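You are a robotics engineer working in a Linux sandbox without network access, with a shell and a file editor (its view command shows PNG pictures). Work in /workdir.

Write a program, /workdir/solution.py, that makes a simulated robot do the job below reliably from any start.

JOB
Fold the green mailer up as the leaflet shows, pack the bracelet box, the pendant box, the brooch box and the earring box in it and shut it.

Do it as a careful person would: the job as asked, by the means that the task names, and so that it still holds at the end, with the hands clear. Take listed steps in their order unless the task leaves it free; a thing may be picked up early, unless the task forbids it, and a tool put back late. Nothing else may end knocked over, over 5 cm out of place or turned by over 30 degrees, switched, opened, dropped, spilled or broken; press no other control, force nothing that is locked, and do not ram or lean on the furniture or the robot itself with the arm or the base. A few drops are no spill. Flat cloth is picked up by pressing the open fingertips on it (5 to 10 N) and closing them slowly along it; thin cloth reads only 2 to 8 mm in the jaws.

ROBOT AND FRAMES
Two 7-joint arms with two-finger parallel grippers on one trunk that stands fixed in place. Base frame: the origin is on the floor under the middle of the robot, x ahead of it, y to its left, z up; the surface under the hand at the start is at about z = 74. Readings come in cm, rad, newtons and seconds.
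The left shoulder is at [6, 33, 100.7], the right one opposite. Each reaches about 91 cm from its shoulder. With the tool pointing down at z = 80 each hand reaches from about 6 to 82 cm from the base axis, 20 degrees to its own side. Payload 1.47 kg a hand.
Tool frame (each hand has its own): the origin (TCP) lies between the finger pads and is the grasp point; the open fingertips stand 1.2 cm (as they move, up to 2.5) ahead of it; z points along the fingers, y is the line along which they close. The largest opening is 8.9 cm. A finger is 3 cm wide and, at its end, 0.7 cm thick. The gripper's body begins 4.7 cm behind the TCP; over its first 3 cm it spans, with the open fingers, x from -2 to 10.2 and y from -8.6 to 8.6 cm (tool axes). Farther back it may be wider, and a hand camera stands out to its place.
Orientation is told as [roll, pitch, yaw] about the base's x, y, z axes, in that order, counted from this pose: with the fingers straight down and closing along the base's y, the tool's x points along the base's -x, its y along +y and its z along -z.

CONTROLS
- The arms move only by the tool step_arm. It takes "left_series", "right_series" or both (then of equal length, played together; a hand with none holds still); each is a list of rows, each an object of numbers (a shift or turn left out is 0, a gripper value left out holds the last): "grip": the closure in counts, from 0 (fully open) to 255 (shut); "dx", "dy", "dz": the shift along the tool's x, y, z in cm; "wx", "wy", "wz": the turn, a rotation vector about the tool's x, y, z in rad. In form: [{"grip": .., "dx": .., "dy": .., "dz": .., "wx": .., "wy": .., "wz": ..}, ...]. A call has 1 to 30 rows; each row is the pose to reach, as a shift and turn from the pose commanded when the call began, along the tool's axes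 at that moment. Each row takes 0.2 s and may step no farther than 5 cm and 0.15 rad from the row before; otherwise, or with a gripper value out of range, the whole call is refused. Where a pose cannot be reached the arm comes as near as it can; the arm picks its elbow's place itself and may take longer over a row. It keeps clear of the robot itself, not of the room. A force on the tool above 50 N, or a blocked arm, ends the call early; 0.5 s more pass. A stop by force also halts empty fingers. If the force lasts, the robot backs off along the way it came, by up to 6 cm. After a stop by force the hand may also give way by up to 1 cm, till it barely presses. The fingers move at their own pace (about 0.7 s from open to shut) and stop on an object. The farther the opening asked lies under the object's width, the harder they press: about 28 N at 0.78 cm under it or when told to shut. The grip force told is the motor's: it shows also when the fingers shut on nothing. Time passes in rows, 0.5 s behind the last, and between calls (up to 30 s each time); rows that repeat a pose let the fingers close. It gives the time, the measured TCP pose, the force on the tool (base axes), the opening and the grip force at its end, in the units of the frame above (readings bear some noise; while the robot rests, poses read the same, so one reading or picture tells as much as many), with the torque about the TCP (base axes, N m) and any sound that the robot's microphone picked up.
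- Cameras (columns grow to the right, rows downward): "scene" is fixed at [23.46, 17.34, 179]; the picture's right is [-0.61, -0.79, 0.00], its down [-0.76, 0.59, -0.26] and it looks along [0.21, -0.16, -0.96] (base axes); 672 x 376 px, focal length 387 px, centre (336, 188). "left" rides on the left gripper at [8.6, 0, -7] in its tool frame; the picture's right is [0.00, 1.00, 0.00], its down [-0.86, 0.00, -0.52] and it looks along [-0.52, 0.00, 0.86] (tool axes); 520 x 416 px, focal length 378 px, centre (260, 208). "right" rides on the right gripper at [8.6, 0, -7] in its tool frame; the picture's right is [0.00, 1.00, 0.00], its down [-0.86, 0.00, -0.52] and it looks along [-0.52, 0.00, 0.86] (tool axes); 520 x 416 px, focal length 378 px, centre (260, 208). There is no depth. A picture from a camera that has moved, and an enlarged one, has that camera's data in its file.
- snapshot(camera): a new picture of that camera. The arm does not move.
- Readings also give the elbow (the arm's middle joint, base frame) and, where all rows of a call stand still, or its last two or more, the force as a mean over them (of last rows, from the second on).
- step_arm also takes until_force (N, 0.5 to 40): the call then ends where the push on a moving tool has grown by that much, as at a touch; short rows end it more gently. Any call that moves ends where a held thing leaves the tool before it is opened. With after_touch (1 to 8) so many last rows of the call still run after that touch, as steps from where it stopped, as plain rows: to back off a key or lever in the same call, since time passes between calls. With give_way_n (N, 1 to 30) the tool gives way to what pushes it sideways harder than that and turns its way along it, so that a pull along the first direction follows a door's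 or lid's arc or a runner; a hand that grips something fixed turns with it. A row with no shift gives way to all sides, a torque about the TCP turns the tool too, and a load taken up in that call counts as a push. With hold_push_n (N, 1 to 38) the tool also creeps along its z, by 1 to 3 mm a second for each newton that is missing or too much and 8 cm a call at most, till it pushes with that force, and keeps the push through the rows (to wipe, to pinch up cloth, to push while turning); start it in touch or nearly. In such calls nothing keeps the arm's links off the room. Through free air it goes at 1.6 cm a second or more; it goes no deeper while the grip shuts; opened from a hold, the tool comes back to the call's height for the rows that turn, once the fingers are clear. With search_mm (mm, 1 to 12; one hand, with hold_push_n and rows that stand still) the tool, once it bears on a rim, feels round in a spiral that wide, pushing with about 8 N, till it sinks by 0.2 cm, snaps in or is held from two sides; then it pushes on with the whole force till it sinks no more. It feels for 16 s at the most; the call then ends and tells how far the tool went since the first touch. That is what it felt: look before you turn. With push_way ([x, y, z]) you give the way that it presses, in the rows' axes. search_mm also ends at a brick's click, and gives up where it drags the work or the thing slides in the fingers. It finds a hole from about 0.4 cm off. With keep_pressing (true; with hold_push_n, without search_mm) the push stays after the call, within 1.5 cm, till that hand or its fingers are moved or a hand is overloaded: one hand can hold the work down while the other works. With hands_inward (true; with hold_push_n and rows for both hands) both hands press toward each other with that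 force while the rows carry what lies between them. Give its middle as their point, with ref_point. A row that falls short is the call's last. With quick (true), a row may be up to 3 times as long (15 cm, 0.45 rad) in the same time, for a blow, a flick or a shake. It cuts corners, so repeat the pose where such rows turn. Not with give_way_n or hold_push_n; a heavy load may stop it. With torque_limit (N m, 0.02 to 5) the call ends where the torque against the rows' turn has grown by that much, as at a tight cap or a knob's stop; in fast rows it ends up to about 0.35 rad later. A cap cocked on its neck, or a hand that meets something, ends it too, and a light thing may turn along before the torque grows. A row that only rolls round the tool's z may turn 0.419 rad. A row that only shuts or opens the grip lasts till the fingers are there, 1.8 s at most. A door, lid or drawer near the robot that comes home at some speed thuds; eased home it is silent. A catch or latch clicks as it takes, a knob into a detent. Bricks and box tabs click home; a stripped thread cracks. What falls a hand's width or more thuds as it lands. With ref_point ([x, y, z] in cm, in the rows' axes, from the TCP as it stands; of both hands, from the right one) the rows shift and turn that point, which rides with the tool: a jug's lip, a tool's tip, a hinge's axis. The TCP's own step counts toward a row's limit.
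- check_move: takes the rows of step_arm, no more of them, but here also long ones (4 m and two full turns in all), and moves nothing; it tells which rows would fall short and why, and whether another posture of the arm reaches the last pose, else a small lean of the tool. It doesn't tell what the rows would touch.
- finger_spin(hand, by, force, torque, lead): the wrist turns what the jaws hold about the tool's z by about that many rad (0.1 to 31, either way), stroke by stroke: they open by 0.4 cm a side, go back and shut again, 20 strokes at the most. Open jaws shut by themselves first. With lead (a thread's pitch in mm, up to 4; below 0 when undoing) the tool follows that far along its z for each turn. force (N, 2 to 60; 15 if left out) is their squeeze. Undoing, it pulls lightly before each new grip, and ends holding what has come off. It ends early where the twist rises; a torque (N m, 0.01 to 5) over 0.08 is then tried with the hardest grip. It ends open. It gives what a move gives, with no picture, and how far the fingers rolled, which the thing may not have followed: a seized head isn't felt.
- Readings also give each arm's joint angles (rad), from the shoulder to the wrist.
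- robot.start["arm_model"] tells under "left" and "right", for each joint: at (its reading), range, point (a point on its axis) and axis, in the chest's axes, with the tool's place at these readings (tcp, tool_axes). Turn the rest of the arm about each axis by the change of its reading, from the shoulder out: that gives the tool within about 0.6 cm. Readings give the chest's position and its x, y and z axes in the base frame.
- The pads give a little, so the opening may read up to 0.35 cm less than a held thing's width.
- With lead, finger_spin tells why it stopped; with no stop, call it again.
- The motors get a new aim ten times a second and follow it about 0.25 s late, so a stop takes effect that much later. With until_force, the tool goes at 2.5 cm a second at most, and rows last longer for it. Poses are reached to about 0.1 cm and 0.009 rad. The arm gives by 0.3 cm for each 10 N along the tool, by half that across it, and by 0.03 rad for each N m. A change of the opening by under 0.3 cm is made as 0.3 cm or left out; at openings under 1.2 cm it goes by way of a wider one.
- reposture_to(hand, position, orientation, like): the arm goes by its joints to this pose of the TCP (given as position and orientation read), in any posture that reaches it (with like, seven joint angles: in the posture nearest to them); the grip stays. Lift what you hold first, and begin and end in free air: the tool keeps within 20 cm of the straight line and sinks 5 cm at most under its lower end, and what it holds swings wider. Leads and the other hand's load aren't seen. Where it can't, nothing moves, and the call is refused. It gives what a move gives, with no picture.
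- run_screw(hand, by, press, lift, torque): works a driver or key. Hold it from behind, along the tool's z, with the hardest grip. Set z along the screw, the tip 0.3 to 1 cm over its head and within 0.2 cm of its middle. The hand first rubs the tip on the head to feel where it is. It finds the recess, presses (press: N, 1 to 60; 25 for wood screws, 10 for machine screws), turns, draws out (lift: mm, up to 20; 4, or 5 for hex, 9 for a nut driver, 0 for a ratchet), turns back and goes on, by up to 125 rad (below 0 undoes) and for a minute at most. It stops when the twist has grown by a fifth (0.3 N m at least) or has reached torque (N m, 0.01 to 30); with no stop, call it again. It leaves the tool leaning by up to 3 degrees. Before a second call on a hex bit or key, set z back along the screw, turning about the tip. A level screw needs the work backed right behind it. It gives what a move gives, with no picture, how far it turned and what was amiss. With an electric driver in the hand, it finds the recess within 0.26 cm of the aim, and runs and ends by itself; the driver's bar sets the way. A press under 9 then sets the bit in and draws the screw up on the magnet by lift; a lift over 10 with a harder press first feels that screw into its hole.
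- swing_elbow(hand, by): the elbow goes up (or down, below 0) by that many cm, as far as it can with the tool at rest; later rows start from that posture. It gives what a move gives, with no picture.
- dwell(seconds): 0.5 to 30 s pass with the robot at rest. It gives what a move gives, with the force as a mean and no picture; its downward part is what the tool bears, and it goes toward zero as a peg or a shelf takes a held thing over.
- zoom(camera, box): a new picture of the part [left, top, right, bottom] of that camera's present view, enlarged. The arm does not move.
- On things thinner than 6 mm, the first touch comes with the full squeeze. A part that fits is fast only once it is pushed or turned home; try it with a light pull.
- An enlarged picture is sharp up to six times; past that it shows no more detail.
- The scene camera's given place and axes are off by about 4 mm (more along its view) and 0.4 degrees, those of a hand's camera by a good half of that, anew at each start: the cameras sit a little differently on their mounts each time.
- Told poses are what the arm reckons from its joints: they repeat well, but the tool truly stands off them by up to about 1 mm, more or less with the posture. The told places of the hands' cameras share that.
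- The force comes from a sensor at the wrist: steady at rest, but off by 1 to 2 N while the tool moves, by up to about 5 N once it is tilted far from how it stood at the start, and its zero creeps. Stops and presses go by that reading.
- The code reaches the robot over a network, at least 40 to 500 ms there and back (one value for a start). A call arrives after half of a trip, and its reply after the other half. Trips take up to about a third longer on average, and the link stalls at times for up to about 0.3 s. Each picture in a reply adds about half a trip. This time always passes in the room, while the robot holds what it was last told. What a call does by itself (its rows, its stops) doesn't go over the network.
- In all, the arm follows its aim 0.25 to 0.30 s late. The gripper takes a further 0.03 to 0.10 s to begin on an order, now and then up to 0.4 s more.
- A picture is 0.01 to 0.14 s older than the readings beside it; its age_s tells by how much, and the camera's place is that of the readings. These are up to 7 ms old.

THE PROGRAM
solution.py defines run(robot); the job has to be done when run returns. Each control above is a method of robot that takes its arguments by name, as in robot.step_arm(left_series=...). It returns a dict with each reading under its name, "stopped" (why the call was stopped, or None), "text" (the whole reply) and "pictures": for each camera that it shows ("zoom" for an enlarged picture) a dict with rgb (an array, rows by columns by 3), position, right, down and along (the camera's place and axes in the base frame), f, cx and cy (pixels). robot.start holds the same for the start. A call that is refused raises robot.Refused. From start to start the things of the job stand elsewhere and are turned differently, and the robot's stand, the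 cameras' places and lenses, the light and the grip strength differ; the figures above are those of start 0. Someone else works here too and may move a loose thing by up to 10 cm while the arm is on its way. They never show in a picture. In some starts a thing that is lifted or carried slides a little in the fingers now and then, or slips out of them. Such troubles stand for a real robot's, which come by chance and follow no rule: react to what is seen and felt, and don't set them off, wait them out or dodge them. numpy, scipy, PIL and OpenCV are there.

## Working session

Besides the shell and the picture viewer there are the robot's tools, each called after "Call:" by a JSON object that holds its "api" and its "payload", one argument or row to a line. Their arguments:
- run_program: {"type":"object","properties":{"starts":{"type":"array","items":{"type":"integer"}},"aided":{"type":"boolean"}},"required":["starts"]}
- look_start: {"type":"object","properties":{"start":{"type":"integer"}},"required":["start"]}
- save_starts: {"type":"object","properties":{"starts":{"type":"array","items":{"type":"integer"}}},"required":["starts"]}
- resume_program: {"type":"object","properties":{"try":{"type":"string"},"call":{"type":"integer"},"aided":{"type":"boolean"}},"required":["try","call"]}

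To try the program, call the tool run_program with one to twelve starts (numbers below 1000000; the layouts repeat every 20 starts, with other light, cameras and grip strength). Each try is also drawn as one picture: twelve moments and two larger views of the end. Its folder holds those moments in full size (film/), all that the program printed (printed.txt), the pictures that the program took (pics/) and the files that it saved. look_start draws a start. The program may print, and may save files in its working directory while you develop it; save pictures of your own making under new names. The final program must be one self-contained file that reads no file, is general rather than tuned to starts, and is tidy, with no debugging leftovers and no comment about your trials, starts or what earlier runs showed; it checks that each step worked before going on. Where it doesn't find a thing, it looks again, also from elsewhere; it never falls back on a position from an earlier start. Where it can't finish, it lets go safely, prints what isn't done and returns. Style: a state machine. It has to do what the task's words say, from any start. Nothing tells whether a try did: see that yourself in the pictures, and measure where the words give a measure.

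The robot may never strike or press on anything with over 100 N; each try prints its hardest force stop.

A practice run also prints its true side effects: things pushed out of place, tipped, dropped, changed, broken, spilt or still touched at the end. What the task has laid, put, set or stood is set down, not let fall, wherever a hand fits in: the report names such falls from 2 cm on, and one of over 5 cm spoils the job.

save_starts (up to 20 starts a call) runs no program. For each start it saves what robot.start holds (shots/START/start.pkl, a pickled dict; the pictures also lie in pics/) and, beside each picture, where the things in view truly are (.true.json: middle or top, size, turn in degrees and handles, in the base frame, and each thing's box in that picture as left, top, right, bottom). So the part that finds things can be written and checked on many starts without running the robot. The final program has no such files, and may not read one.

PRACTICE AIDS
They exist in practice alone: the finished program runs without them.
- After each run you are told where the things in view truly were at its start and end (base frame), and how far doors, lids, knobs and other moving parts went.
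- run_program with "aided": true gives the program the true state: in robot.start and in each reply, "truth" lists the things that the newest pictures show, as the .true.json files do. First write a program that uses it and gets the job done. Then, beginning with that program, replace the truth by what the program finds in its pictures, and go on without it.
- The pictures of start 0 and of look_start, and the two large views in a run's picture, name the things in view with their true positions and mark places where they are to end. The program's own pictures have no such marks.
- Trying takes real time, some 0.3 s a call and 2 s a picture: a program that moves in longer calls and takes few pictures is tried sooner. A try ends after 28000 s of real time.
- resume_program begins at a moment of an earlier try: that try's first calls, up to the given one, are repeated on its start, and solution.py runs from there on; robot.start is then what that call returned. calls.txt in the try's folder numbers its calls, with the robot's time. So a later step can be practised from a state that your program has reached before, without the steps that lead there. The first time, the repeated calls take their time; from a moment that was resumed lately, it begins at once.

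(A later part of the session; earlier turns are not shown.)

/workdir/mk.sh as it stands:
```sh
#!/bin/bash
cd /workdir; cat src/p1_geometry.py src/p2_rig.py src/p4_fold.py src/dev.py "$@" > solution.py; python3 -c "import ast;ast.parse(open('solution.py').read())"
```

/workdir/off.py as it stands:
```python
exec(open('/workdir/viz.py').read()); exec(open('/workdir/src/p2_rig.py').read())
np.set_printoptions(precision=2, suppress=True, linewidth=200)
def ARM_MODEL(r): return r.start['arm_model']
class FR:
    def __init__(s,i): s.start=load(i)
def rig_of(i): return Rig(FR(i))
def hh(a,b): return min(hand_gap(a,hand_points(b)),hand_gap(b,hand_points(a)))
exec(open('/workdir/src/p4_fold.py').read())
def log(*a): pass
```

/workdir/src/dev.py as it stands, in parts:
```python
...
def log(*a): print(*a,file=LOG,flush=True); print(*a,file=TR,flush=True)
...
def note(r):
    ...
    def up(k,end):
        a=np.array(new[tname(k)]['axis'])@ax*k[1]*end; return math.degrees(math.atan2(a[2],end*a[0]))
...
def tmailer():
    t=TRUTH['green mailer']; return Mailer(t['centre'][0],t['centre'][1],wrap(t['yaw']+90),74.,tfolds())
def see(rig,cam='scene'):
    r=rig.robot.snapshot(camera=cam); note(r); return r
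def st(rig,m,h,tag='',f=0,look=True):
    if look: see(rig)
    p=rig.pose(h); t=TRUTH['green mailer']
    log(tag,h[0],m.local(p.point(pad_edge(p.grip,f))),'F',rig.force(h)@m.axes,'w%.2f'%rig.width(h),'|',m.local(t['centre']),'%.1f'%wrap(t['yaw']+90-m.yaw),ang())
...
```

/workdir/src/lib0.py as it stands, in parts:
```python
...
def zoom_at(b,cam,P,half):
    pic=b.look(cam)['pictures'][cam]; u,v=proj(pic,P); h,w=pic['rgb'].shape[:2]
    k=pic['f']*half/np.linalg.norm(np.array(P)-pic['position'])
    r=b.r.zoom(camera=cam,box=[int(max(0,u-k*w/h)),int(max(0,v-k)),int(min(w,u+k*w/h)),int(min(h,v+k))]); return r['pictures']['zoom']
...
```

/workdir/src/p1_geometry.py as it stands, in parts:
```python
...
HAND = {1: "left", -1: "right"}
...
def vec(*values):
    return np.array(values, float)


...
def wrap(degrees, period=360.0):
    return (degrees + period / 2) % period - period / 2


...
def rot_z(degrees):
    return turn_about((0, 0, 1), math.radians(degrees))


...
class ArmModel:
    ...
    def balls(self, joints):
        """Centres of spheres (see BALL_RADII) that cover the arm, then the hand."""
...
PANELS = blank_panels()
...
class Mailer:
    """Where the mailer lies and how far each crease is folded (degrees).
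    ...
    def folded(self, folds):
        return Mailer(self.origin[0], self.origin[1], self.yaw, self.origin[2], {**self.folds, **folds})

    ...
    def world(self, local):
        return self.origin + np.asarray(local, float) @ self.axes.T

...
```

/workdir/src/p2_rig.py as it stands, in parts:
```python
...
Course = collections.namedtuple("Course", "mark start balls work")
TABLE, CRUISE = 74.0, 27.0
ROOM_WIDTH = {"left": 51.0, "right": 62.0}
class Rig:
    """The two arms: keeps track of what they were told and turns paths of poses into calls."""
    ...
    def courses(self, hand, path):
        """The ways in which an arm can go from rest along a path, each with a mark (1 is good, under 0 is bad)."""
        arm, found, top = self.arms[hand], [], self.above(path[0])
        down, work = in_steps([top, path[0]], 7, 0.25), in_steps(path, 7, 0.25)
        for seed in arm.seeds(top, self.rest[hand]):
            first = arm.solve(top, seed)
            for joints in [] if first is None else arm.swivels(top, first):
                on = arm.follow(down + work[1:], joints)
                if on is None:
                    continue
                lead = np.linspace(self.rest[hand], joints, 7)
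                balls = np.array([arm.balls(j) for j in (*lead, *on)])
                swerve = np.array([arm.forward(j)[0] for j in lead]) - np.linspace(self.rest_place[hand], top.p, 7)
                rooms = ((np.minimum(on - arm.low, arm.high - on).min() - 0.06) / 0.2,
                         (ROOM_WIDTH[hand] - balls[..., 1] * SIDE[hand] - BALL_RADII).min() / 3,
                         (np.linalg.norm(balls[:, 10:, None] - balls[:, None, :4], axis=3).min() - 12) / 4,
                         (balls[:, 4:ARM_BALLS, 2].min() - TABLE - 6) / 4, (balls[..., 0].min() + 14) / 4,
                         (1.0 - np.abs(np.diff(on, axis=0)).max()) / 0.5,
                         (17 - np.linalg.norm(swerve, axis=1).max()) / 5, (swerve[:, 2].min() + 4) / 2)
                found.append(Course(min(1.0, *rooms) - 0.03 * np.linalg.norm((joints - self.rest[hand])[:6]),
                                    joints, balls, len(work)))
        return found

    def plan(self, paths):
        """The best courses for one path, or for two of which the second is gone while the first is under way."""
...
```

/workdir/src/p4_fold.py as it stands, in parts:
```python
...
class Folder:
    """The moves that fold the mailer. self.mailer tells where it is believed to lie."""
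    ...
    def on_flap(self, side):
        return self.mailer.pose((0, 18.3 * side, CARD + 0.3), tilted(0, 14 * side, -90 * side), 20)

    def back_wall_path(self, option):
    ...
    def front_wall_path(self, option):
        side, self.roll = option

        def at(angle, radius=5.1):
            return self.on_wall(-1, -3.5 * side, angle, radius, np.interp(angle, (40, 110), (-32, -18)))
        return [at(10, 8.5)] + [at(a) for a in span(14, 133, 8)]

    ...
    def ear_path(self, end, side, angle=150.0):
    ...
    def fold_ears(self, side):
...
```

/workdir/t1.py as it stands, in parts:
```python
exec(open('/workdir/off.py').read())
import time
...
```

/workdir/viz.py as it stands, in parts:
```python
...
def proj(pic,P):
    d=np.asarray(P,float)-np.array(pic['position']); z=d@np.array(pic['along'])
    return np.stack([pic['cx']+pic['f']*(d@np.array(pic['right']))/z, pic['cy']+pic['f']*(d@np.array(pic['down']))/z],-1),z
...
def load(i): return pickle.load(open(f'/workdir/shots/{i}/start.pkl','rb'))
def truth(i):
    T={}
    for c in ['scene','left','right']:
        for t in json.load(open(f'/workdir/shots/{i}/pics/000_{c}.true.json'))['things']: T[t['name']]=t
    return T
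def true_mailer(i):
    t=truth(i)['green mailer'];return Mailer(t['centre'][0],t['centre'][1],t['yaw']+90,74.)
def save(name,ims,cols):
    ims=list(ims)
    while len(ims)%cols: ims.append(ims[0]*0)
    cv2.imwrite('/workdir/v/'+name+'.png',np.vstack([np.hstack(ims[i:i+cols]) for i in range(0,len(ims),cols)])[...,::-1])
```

```bash
cd /workdir; cat > /tmp/a.py <<'E'
exec(open('/workdir/off.py').read())
ims=[]
for i in range(20):
    T=truth(i); m=true_mailer(i); pic=load(i)['pictures']['scene']; pic={k:np.array(v) if isinstance(v,list) else v for k,v in pic.items()}
    k=2.6; xs=np.arange(100,10,-1/k); ys=np.arange(62,-72,-1/k); Y,X=np.meshgrid(ys,xs)
    u,_=proj(pic,np.stack([X,Y,X*0+74],-1)); im=cv2.remap(pic['rgb'],u[...,0].astype('f4'),u[...,1].astype('f4'),cv2.INTER_LINEAR)
    P=lambda p:(int((62-p[1])*k),int((100-p[0])*k))
    for n,(a,b) in {'bracelet box':(11,4),'earring box':(4.4,4.4),'pendant box':(6.2,4.4),'brooch box':(5.2,4.2)}.items():
        if n in T:
            t=T[n]; c=np.array(t['centre']); R=rot_z(t['yaw']); cv2.polylines(im,[np.array([P(c+R@vec(sx*a/2,sy*b/2,0)) for sx,sy in((1,1),(1,-1),(-1,-1),(-1,1))])],True,(255,0,0),1)
    for pn in PANELS.values(): cv2.polylines(im,[np.array([P(m.world((x,y,0))) for x,y in pn[3]])],True,(0,255,0),1)
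    cv2.polylines(im,[np.array([P((43+x,y)) for x,y in((6,22.4),(6,-22.4),(-6,-22.4),(-6,22.4))])],True,(0,0,255),1)
    cv2.putText(im,str(i),(4,16),0,.6,(255,255,0),2); ims.append(im)
save('a',ims,4)
E
python3 /tmp/a.py
```

```text
(no output)
```

View /workdir/v/a.png

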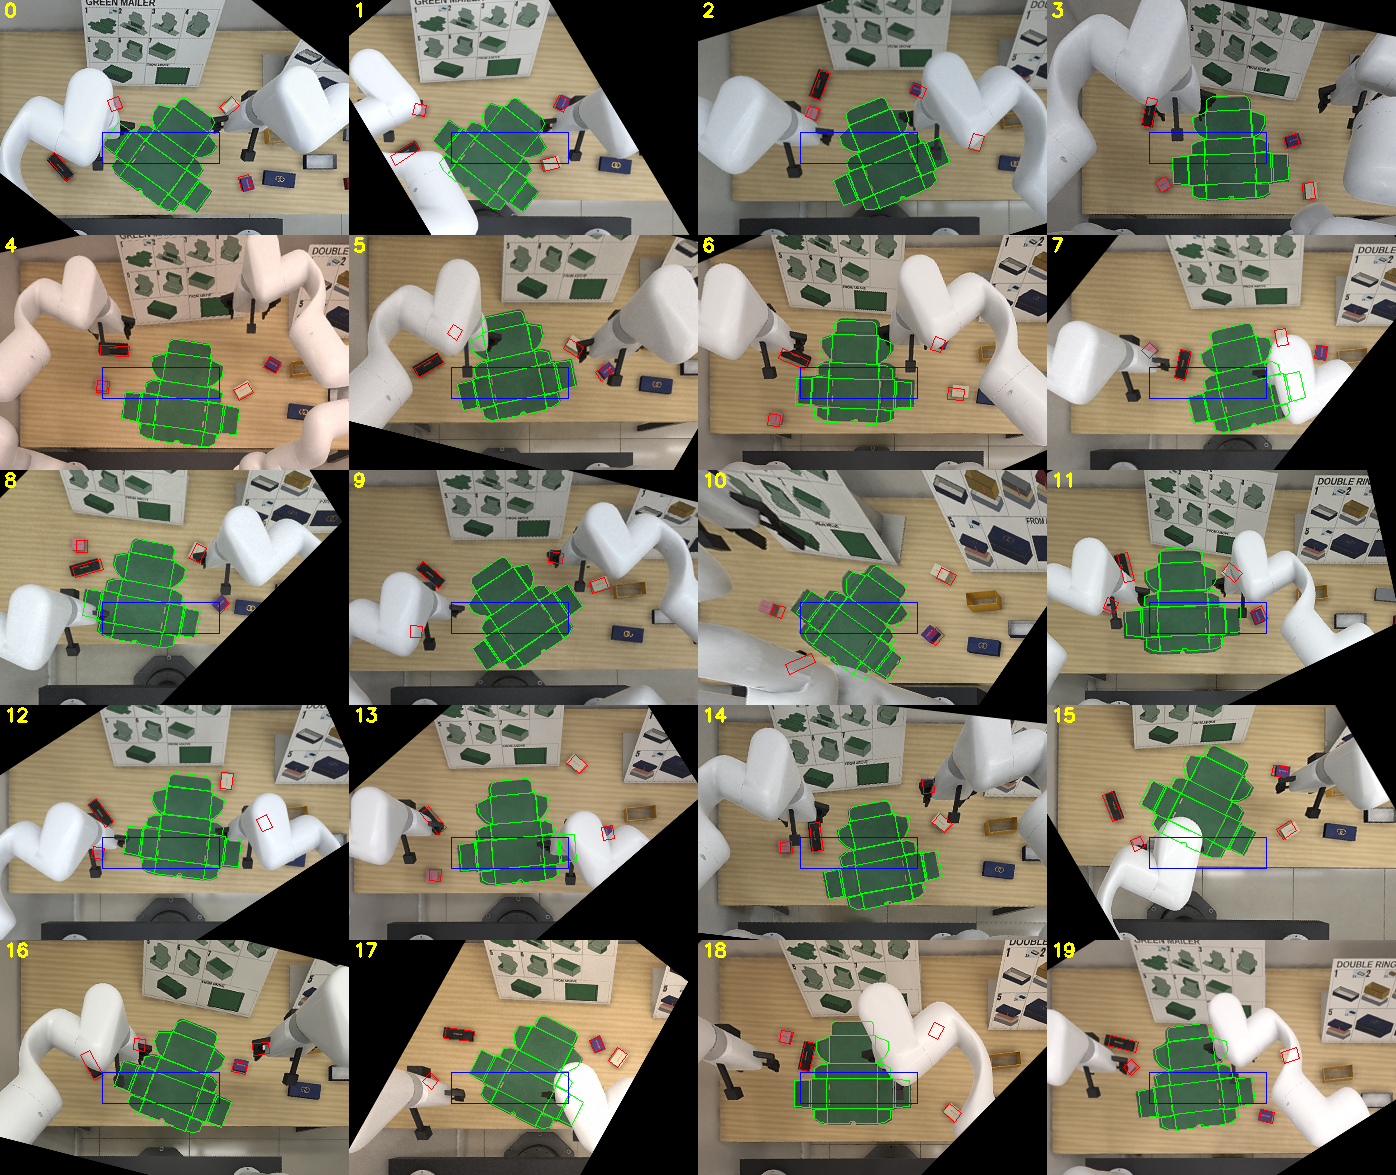

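```bash
cd /workdir; sed -i 's/^                found.append(Course(min(1.0, \*rooms)/                WHY.append(np.round(rooms,1))\n&/' src/p2_rig.py; sed -i 's/^TABLE, CRUISE = 74.0, 27.0/&\nWHY=[]/' src/p2_rig.py; cat > /tmp/a.py <<'E'
exec(open('/workdir/off.py').read())
rig=rig_of(13); f=Folder(rig); s=1
for x in (32,36,40,44):
  for y in (-6,0,6):
    f.mailer=Mailer(x,y,0,74); WHY.clear()
    C=rig.courses('left',f.ear_path(-1,s)[::5]+f.ear_path(1,s)[::5])
    if C:
        k=np.argmax([c.mark for c in C]); print(x,y,WHY[k],C[k].start,C[k].balls[-1][5])
E
python3 /tmp/a.py
```

```text
32 6 [ 0.  -0.2 -1.3  1.9 -1.2  0.5  2.7  1.3] [-0.29 -1.09 -0.27  2.86  0.57  1.71  2.75] [ 14.19  37.46 128.97]
36 -6 [ 0.   3.3  0.   1.9 -0.2  1.3  1.5  2. ] [-1.37 -1.64  0.64  2.79  1.4   2.64  2.51] [ -1.81   4.36 102.93]
36 0 [0.3 1.8 0.2 1.9 0.1 1.1 2.4 1.6] [-0.91 -1.11  0.42  2.79  1.04  2.02  2.49] [ 12.54  19.52 126.44]
36 6 [ 0.4 -0.2 -0.3  1.9 -0.2  1.3  2.7  1. ] [-0.41 -0.88 -0.09  2.77  0.7   1.68  2.61] [ 16.09  32.78 128.71]
40 -6 [0.9 3.7 1.2 1.9 0.1 1.1 2.4 1.9] [-0.83 -1.08  0.63  2.73  1.29  1.9   2.62] [  9.81  11.12 120.54]
40 0 [1.  1.8 1.  1.9 0.5 1.1 2.3 1.8] [-1.1  -1.04  0.62  2.69  1.14  2.06  2.41] [ 13.24  14.   122.46]
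40 6 [ 1.  -0.2  0.7  1.9 -0.   1.3  2.9  1.1] [-0.03 -0.76 -0.32  2.71  0.63  1.44  2.73] [ 18.07  29.91 127.74]
44 -6 [1.4 2.4 2.2 1.9 0.7 1.3 2.8 1.2] [-0.32 -0.67  0.35  2.65  1.12  1.4   2.72] [ 23.65  33.78 124.67]
44 0 [1.5 1.6 2.  1.9 1.  1.4 2.8 1.1] [-0.54 -0.65  0.32  2.63  1.01  1.56  2.59] [ 22.21  36.6  125.41]
44 6 [ 1.4 -0.2  1.7  1.9  0.9  1.4  3.   1.1] [ 0.06 -0.6  -0.34  2.61  0.67  1.38  2.7 ] [ 20.2   29.4  126.62]
```

```bash
cd /workdir; cat > t1.py <<'E'
exec(open('/workdir/off.py').read())
import time
def best(rig,opts,fn):
    b=(-9,None)
    for o in opts:
        k=rig.plan(fn(o))[0]
        if k>b[0]: b=(round(float(k),2),o)
        if k>.8: break
    return b
for i in range(20):
    rig=rig_of(i); f=Folder(rig); m=f.mailer=true_mailer(i); m.yaw=wrap(m.yaw); t=time.time(); f.goal=m
    SR=[(s,r*s) for r in(-1,1) for s in(1,-1)]
    out=[best(rig,SR,f.swing_paths)]
    f.mailer=m.folded({'back':29})
    out.append(best(rig,[(s,r*s,lean) for lean in (0,20,38) for r in (-1,1) for s in (1,-1)],lambda o:{HAND[-o[0]]:[f.on_flap(-o[0])],HAND[o[0]]:f.back_wall_path(o)[::3]}))
    out.append(best(rig,SR,lambda o:{HAND[-o[0]]:[f.on_flap(-o[0])],HAND[o[0]]:f.front_wall_path(o)[::4]}))
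    print(i,m.origin[:2],round(m.yaw),*out,round(time.time()-t,1))
E
python3 t1.py
```

```text
0 [35.7  1.6] -36 (-0.11, (1, -1)) (1.13, (-1, 1, 38)) (0.52, (-1, -1)) 3.4
1 [36.1  9.5] -38 (0.58, (-1, 1)) (0.87, (1, -1, 0)) (-0.66, (-1, -1)) 1.7
2 [ 34.1 -12.5] 22 (0.05, (1, -1)) (1.12, (1, -1, 0)) (-1.08, (1, 1)) 1.8
3 [35.1 -8.5] 2 (0.77, (1, -1)) (1.08, (1, -1, 0)) (1.0, (1, 1)) 1.4
4 [31.3 -7.6] -8 (0.11, (1, 1)) (1.16, (-1, 1, 0)) (0.94, (-1, 1)) 1.6
5 [42.2 -2.5] 12 (1.13, (1, -1)) (1.12, (1, -1, 0)) (1.16, (1, 1)) 0.9
6 [39.   2.3] -2 (0.56, (-1, 1)) (1.13, (1, -1, 0)) (1.02, (1, 1)) 1.5
7 [ 37.6 -14.8] 13 (0.06, (1, -1)) (1.15, (-1, 1, 0)) (-0.49, (1, -1)) 1.6
8 [44.8  7.7] -11 (0.9, (-1, 1)) (1.13, (1, -1, 20)) (0.94, (-1, -1)) 1.4
9 [39.4 -6.5] 34 (0.17, (-1, 1)) (1.12, (1, -1, 0)) (0.31, (1, -1)) 1.6
10 [36.4  3.4] -36 (0.08, (1, -1)) (1.12, (-1, 1, 38)) (0.26, (-1, 1)) 3.3
11 [42.   9.4] 2 (1.14, (-1, 1)) (1.14, (1, -1, 0)) (1.15, (-1, -1)) 1.2
12 [45.5 -8.3] -7 (1.13, (1, -1)) (1.12, (-1, 1, 0)) (1.15, (1, -1)) 0.5
13 [43.3 -3. ] 5 (1.15, (1, -1)) (1.13, (1, -1, 20)) (1.16, (1, 1)) 1.1
14 [34.7 -9.2] 11 (0.21, (-1, -1)) (1.13, (1, -1, 0)) (1.13, (1, -1)) 1.1
15 [56.6  4.3] -26 (1.15, (1, -1)) (1.13, (-1, 1, 38)) (0.85, (-1, 1)) 1.0
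16 [40.7 -4.4] -21 (1.15, (1, -1)) (1.15, (-1, 1, 0)) (1.16, (-1, -1)) 1.0
17 [43.1 -6.3] -27 (1.14, (1, -1)) (1.15, (-1, 1, 0)) (0.96, (-1, 1)) 0.7
18 [40.9  2.6] 0 (1.13, (-1, 1)) (1.13, (1, -1, 0)) (1.13, (1, 1)) 1.1
19 [39.5  4.3] 7 (1.14, (-1, 1)) (1.14, (1, -1, 0)) (1.17, (1, 1)) 1.1
```

```bash
cd /workdir; cat > /tmp/a.py <<'E'
exec(open('/workdir/off.py').read())
print('rooms: joint wall column table xmin jump swerve sink')
for i in (0,1,2,4,7,9,10,14):
    rig=rig_of(i); f=Folder(rig); m=f.mailer=true_mailer(i); m.yaw=wrap(m.yaw); f.goal=m
    SR=[(s,r*s) for r in(-1,1) for s in(1,-1)]
    for name,fn in (('swing',f.swing_paths),('front',lambda o:{HAND[-o[0]]:[f.on_flap(-o[0])],HAND[o[0]]:f.front_wall_path(o)[::4]})):
        o=max(SR,key=lambda o:rig.plan(fn(o))[0]); P=fn(o); mk,cs=rig.plan(P); out=[]
        for (h,p),c in zip(P.items(),cs):
            WHY.clear(); C=rig.courses(h,p); k=[j for j,x in enumerate(C) if np.allclose(x.start,c.start)][0]; out.append(WHY[k])
        print(i,name,o,round(mk,2),*out)
E
python3 /tmp/a.py
```

```text
rooms: joint wall column table xmin jump swerve sink
0 swing (1, -1) -0.11 [2.7 4.3 4.  2.7 1.2 0.9 2.8 2. ] [ 0.3  0.8  0.8  3.1  1.2 -0.2  3.   2. ]
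0 front (-1, 1) 0.52 [4.  2.  5.3 3.1 1.2 1.6 3.2 1.8] [3.1 7.  5.3 2.9 1.2 1.7 1.9 1.6]
1 swing (-1, 1) 0.58 [4.7 3.6 5.3 2.7 1.2 1.7 3.  1.6] [0.5 7.4 5.3 3.1 1.2 1.5 1.9 0.8]
1 front (-1, 1) -0.66 [3.4 0.2 5.3 3.1 1.2 1.2 3.  2. ] [0.8 7.1 5.3 2.9 1.2 1.7 1.1 1.6]
2 swing (1, -1) 0.05 [3.7 7.3 5.3 2.7 1.2 1.7 3.3 1.8] [0.  3.7 5.3 3.1 1.2 1.4 1.7 0.6]
2 front (1, -1) -1.08 [2.6 6.1 4.3 3.1 1.2 1.6 3.4 2. ] [0.  2.6 5.3 2.9 1.2 1.4 0.8 0.5]
4 swing (1, 1) 0.11 [1.8 1.1 3.5 2.7 1.1 1.2 2.7 2. ] [2.6 2.9 3.8 3.1 1.2 0.9 2.4 2. ]
4 front (-1, -1) 1.16 [1.9 2.5 3.1 3.1 1.2 1.5 3.1 2. ] [1.8 3.  2.9 2.9 1.2 1.1 2.3 2. ]
7 swing (1, -1) 0.06 [3.9 7.4 5.3 2.7 1.2 1.7 3.3 1.8] [0.  3.1 5.3 3.1 1.2 1.1 1.9 2. ]
7 front (1, -1) -0.49 [2.6 4.9 4.3 3.1 1.2 1.6 3.4 2. ] [0.  2.5 5.3 2.9 1.2 1.2 1.  1.7]
9 swing (-1, 1) 0.17 [3.5 3.5 5.3 2.7 1.2 1.4 2.7 1.8] [1.2 7.4 1.7 3.1 0.1 0.8 2.5 2. ]
9 front (1, -1) 0.31 [4.4 4.3 5.3 3.1 1.2 1.6 3.1 1.2] [2.5 3.5 5.3 2.9 1.2 1.7 2.2 0.4]
10 swing (1, -1) 0.08 [2.9 5.9 4.2 2.7 1.2 1.2 2.8 2. ] [0.  1.9 0.7 3.1 1.2 0.9 3.1 2. ]
10 front (-1, -1) 0.26 [4.1 1.  5.3 3.1 1.2 1.6 3.2 1.6] [5.6 7.1 5.3 2.9 1.2 1.7 1.8 1.8]
14 swing (-1, -1) 0.21 [3.8 3.2 5.3 2.7 1.2 1.5 2.6 1.4] [0.4 1.  0.6 3.1 1.1 0.1 3.1 2. ]
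14 front (1, -1) 1.13 [1.9 6.7 3.2 3.1 1.2 1.6 3.4 1.9] [1.5 3.2 5.3 2.9 1.2 1.7 1.5 1.5]
```

```bash
cd /workdir; tail -3 runs/032_start13/calls.txt
cat > src/e6.py <<'E'
def run(robot):
    note(robot.start); rig=Rig(robot); f=Folder(rig); TRACE.append(f); see(rig); m=f.mailer=tmailer()
    try:
        for s in (1,-1):
            f.fold_ears(s); st(rig,f.mailer,'left','end'); f.mailer=tmailer()
    except Trouble as t: log('TROUBLE',t)
E
./mk.sh src/e6.py
```

```text
105 158.4 s step_arm
106 161.1 s reposture_to
107 161.1 s snapshot
```

Call:
{"api": "resume_program", "payload": {
  "try": "runs/032_start13",
  "call": 107,
  "aided": true
}}

```text
start 13: the program ran to its end; ended at 259 s after 60 calls; force stops 0; side effects: none; picture: runs/033_start13/film.png
truly, at the start (base frame, cm): green mailer middle [43.3, -3.0, 74.1], turned -85.0 degrees; bracelet box middle [55.6, 29.5, 74.8], turned 41.0 degrees; green mailer inside top [43.7, -3.0, 74.3], turned -85.0 degrees; pendant box middle [77.2, -25.9, 74.8], turned 49.0 degrees; brooch box middle [50.8, -37.5, 74.8], turned -171.0 degrees; earring box middle [34.5, 28.8, 74.8], turned -2.0 degrees; green mailer left inner wall middle [41.5, 16.2, 74.1], turned to 0.0 degrees (shut 90.0, open 0.0); green mailer left wall top middle [41.8, 13.0, 74.1], turned to 0.0 degrees (shut 90.0, open 0.0); green mailer right wall top middle [44.8, -19.0, 74.1], turned to 0.0 degrees (shut 90.0, open 0.0); green mailer right outer wall middle [44.5, -15.7, 74.1], turned to -0.0 degrees (shut 90.0, open 0.0); green mailer right inner wall middle [45.1, -22.2, 74.1], turned to 0.0 degrees (shut 90.0, open 0.0); green mailer left back ear middle [50.6, 9.7, 74.1], turned to 0.0 degrees (shut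 90.0, open 0.0); green mailer right front ear middle [36.0, -15.7, 74.1], turned to -0.0 degrees (shut 90.0, open 0.0); green mailer left outer wall middle [42.1, 9.7, 74.1], turned to -0.0 degrees (shut 90.0, open 0.0); green mailer right back ear middle [52.9, -14.1, 74.1], turned to 0.0 degrees (shut 90.0, open 0.0); green mailer left lid wing middle [59.3, 9.4, 74.1], turned to 0.0 degrees (shut 90.0, open 0.0)
truly, at the end (base frame, cm): green mailer middle [40.3, -0.7, 74.1], turned -92.0 degrees; bracelet box middle [55.6, 29.5, 74.8], turned 41.0 degrees; green mailer inside top [40.7, -0.7, 74.3], turned -92.0 degrees; pendant box middle [77.2, -25.9, 74.8], turned 49.0 degrees; brooch box middle [50.8, -37.5, 74.8], turned -171.0 degrees; earring box middle [34.5, 28.8, 74.8], turned -2.0 degrees; green mailer right lid wing middle [47.8, -11.8, 85.4], turned to 0.0 degrees (shut 90.0, open 0.0); green mailer left lid wing middle [48.3, 9.9, 85.4], turned to 0.1 degrees (shut 90.0, open 0.0); green mailer right inner wall middle [39.8, -20.0, 74.2], turned to 0.1 degrees (shut 90.0, open 0.0); green mailer left inner wall middle [40.8, 18.6, 74.2], turned to -0.0 degrees (shut 90.0, open 0.0); green mailer right wall top middle [39.9, -16.8, 74.2], turned to -0.1 degrees (shut 90.0, open 0.0); green mailer right front ear middle [36.2, -11.4, 77.2], turned to 58.5 degrees (shut 90.0, open 0.0); green mailer left wall top middle [40.8, 15.4, 74.2], turned to -0.0 degrees (shut 90.0, open 0.0); green mailer right back ear middle [43.9, -11.2, 77.4], turned to 69.6 degrees (shut 90.0, open 0.0); green mailer left front ear middle [36.8, 10.2, 77.2], turned to 59.0 degrees (shut 90.0, open 0.0); green mailer tuck flap middle [49.4, -1.0, 93.3], turned to 1.1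 degrees (shut 90.0, open 0.0)
truly, parts that move: green mailer left inner wall turns from 90 (shut) to 0 (open) degrees: 0 at the start, 0 to 0 on the way, -0 at the end; green mailer left wall top turns from 90 (shut) to 0 (open) degrees: 0 at the start, 0 to 0 on the way, -0 at the end; green mailer right wall top turns from 90 (shut) to 0 (open) degrees: 0 at the start, -0.3 to 0 on the way, -0.1 at the end; green mailer right outer wall turns from 90 (shut) to 0 (open) degrees: -0 at the start, -0 to 0.5 on the way, 0 at the end; green mailer right inner wall turns from 90 (shut) to 0 (open) degrees: 0 at the start, 0 to 0.3 on the way, 0.1 at the end; green mailer left back ear turns from 90 (shut) to 0 (open) degrees: 0 at the start, -34.6 to 141.4 on the way, 71.1 at the end; green mailer right front ear turns from 90 (shut) to 0 (open) degrees: -0 at the start, -25.7 to 109.7 on the way, 58.5 at the end; green mailer left outer wall turns from 90 (shut) to 0 (open) degrees: -0 at the start, -0 to 0.1 on the way, 0 at the end
```

```bash
cd /workdir; d=$(ls -d runs/*|tail -1); cat $d/log.txt
```

```text
  option 0 0.68
   STOP step_arm stopped in row 6 (right hand): the held thing left the tool; the commanded pose is now the measured one
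   STOP step_arm stopped in row 7 (right hand): the held thing left the tool; the commanded pose is now the measured one
e1 l [-4.96 13.47  1.13] F [-0.59 -0.42  1.5 ] w0.00 | [0.2  0.11 0.1 ] 0.0 fr=83.7 ba=85.4 Lfe=32.3 Lbe=-17.4 Rfe=-10.3 Rbe=-17.4
e2 l [-2.27 10.    1.16] F [0.9  0.03 1.2 ] w0.00 | [0.1 0.1 0.1] 0.0 fr=82.8 ba=85.4 Lfe=88.3 Lbe=-17.4 Rfe=-10.3 Rbe~-17.4
e3 l [-1.92  7.49  1.04] F [ 0.76 15.44  0.1 ] w0.00 | [ 0.23 -0.89  0.1 ] 3.0 fr=87.4 ba=84.9 Lfe=111.4 Lbe=-17.4 Rfe=-10.3 Rbe~-17.4
e4 l [-2.28 17.95  3.21] F [ 0.62 -0.58  1.3 ] w0.00 | [ 0.23 -0.79  0.1 ] 4.0 fr=83.3 ba=84.8 Lfe=59.2 Lbe=-17.4 Rfe=-10.3 Rbe~-17.4
e1 l [ 5.   13.49  1.17] F [ 1.41 -0.15  1.  ] w0.00 | [ 0.23 -0.79  0.1 ] 4.0 fr=83.3 ba=84.8 Lfe=59.2 Lbe=21.5 Rfe=-10.3 Rbe~-17.4
e2 l [2.32 9.95 1.21] F [1.   0.13 0.5 ] w0.00 | [ 0.23 -0.79  0.1 ] 4.0 fr=83.3 ba=85.4 Lfe=59.2 Lbe=78.4 Rfe=-10.3 Rbe~-17.4
e3 l [2.17 6.56 1.4 ] F [0.2  0.11 1.2 ] w0.00 | [ 0.23 -0.79  0.1 ] 4.0 fr=83.3 ba=83.0 Lfe=59.2 Lbe=141.4 Rfe=-10.3 Rbe~-17.4
e4 l [ 2.26 17.97  3.19] F [ 0.64 -1.08  1.6 ] w0.00 | [ 0.23 -0.79  0.1 ] 4.0 fr=83.3 ba=79.9 Lfe=59.2 Lbe=71.3 Rfe=-10.3 Rbe~-17.4
end l [-3.11 32.23 26.53] F [-0.41  0.39  0.1 ] w0.00 | [ 0.22 -0.49  0.1 ] 4.0 fr=83.1 ba=79.6 Lfe~59.2 Lbe~71.3 Rfe=-10.3 Rbe=-17.4
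  option 0 0.98
   STOP step_arm stopped in row 6 (left hand): the held thing left the tool; the commanded pose is now the measured one
e1 r [ -4.93 -13.49   1.14] F [-1.53 -0.85 -0.6 ] w0.00 | [ 0.1 -0.1  0.1] 0.0 fr=83.1 ba=79.5 Lfe=59.1 Lbe=71.2 Rfe=35.2 Rbe=-17.4
e2 r [-2.29 -9.99  1.19] F [-1.44 -1.05  0.5 ] w0.00 | [ 0.1 -0.1  0.1] 0.0 fr=83.6 ba=79.5 Lfe=59.1 Lbe=71.2 Rfe=90.5 Rbe=-17.4
e3 r [-1.96 -7.36  1.16] F [ -0.34 -12.7   -0.5 ] w0.00 | [0.14 1.2  0.1 ] -3.0 fr=89.2 ba=79.5 Lfe=59.0 Lbe=71.1 Rfe=109.7 Rbe=-17.4
e4 r [ -2.32 -17.95   3.2 ] F [-0.69  0.32  0.  ] w0.00 | [0.14 1.2  0.1 ] -3.0 fr=84.2 ba=79.5 Lfe=59.0 Lbe=71.1 Rfe=58.5 Rbe=-17.4
e1 r [  4.99 -13.45   1.2 ] F [0.41 0.19 0.4 ] w0.00 | [0.14 1.2  0.1 ] -3.0 fr=84.2 ba=79.5 Lfe=59.0 Lbe=71.1 Rfe=58.5 Rbe=22.1
e2 r [ 2.32 -9.97  1.27] F [-0.41 -0.29  0.4 ] w0.00 | [0.14 1.2  0.1 ] -3.0 fr=84.2 ba=81.5 Lfe=59.0 Lbe=71.1 Rfe=58.5 Rbe=74.8
e3 r [ 2.12 -6.56  1.48] F [-1.31 -0.35  0.  ] w0.00 | [0.14 1.2  0.1 ] -3.0 fr=84.2 ba=80.8 Lfe=59.0 Lbe=71.1 Rfe=58.5 Rbe=138.0
e4 r [  2.4  -17.86   3.31] F [-1.09  0.44  0.  ] w0.00 | [0.14 1.2  0.1 ] -3.0 fr=84.2 ba=79.2 Lfe=59.0 Lbe=71.1 Rfe=58.5 Rbe=69.6
   STOP step_arm stopped in row 3 (left hand): the held thing left the tool; the commanded pose is now the measured one
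end l [-1.05 32.92 26.61] F [-0.18  0.51 -0.1 ] w3.68 | [0.14 1.2  0.1 ] -4.0 fr=84.2 ba=79.0 Lfe=59.0 Lbe~71.1 Rfe=58.5 Rbe=69.6
```

```bash
cd /workdir; grep -n "" runs/033_start13/calls.txt | sed -n 108,126p | cut -d: -f2 | tr '\n' ';'; sed -n 1,22p runs/033_start13/trace.txt | cut -c1-150; cat > src/e7.py <<'E'
def run(robot):
    for c in ('left','right'): robot.snapshot(camera=c)
E
./mk.sh src/e7.py
```

```text
108 161.2 s snapshot;109 165.1 s reposture_to;110 166.9 s step_arm;111 168.1 s step_arm;112 170.8 s step_arm;113 175.6 s reposture_to;114 178.0 s step_arm;115 179.2 s step_arm;116 181.0 s step_arm;117 182.6 s step_arm;118 182.6 s snapshot;119 184.2 s step_arm;120 184.3 s snapshot;121 186.1 s step_arm;122 186.2 s snapshot;123 188.2 s step_arm;124 188.2 s snapshot;125 192.9 s step_arm;126 192.9 s snapshot;  option 0 0.68
      reposture_to r 0 [-1.    0.42 25.52] F [-0.51  0.18  0.1 ] w8.19 {}
      step_arm r 6 [-0.85  0.53  5.03] F [-0.91  0.37 -0.4 ] w3.58 {}
      step_arm r 3 [-0.93  0.44  1.  ] F [-0.91  0.17 -0.4 ] w3.58 {}
      step_arm r 8 [-0.64  1.22 -0.07] F [-5.07  2.02 25.  ] w4.00 {'hold_push_n': np.int64(30), 'push_way': array([ 0.07, -0.1 ,  0.99])}
      reposture_to l 0 [-9.92 16.98 25.48] F [ 0.52 -0.58  1.1 ] w0.00 {}
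      step_arm l 6 [-9.87 16.92  8.11] F [ 0.71 -0.38  1.3 ] w0.00 {}
   STOP step_arm stopped in row 6 (right hand): the held thing left the tool; the commanded pose is now the measured one
      step_arm l 3 [-9.85 16.9   4.14] F [ 1.02 -0.56  1.2 ] w0.00 {}
      step_arm l 12 [-9.48 13.26  1.13] F [ 0.62 -0.58  1.1 ] w0.00 {}
   STOP step_arm stopped in row 7 (right hand): the held thing left the tool; the commanded pose is now the measured one
      step_arm l 5 [-4.96 13.47  1.13] F [-0.59 -0.42  1.5 ] w0.00 {}
e1 l [-4.96 13.47  1.13] F [-0.59 -0.42  1.5 ] w0.00 | [0.2  0.11 0.1 ] 0.0 fr=83.7 ba=85.4 Lfe=32.3 Lbe=-17.4 Rfe=-10.3 Rbe=-17.4
      step_arm l 5 [-2.27 10.    1.16] F [0.9  0.03 1.2 ] w0.00 {}
e2 l [-2.27 10.    1.16] F [0.9  0.03 1.2 ] w0.00 | [0.1 0.1 0.1] 0.0 fr=82.8 ba=85.4 Lfe=88.3 Lbe=-17.4 Rfe=-10.3 Rbe~-17.4
      step_arm l 6 [-1.92  7.49  1.04] F [ 0.76 15.44  0.1 ] w0.00 {}
e3 l [-1.92  7.49  1.04] F [ 0.76 15.44  0.1 ] w0.00 | [ 0.23 -0.89  0.1 ] 3.0 fr=87.4 ba=84.9 Lfe=111.4 Lbe=-17.4 Rfe=-10.3 Rbe~-17.4
      step_arm l 7 [-2.28 17.95  3.21] F [ 0.62 -0.58  1.3 ] w0.00 {}
e4 l [-2.28 17.95  3.21] F [ 0.62 -0.58  1.3 ] w0.00 | [ 0.23 -0.79  0.1 ] 4.0 fr=83.3 ba=84.8 Lfe=59.2 Lbe=-17.4 Rfe=-10.3 Rbe~-17.4
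      step_arm l 20 [ 5.   13.49  1.17] F [ 1.41 -0.15  1.  ] w0.00 {}
e1 l [ 5.   13.49  1.17] F [ 1.41 -0.15  1.  ] w0.00 | [ 0.23 -0.79  0.1 ] 4.0 fr=83.3 ba=84.8 Lfe=59.2 Lbe=21.5 Rfe=-10.3 Rbe~-17.4
      step_arm l 5 [2.32 9.95 1.21] F [1.   0.13 0.5 ] w0.00 {}
```

```bash
cd /workdir && ls && wc -l src/*.py && cat mk.sh
```

```text
ikchk.py
mk.sh
mont.py
off.py
pics
runs
shots
solution.py
src
start0
t1.py
v
viz.py
   53 src/dev.py
   13 src/e1.py
   22 src/e2.py
   41 src/e3.py
   17 src/e4.py
   14 src/e5.py
    6 src/e6.py
    2 src/e7.py
  111 src/lib0.py
  400 src/p1_geometry.py
  184 src/p2_rig.py
  220 src/p4_fold.py
 1083 total
#!/bin/bash
cd /workdir; cat src/p1_geometry.py src/p2_rig.py src/p4_fold.py src/dev.py "$@" > solution.py; python3 -c "import ast;ast.parse(open('solution.py').read())"
```

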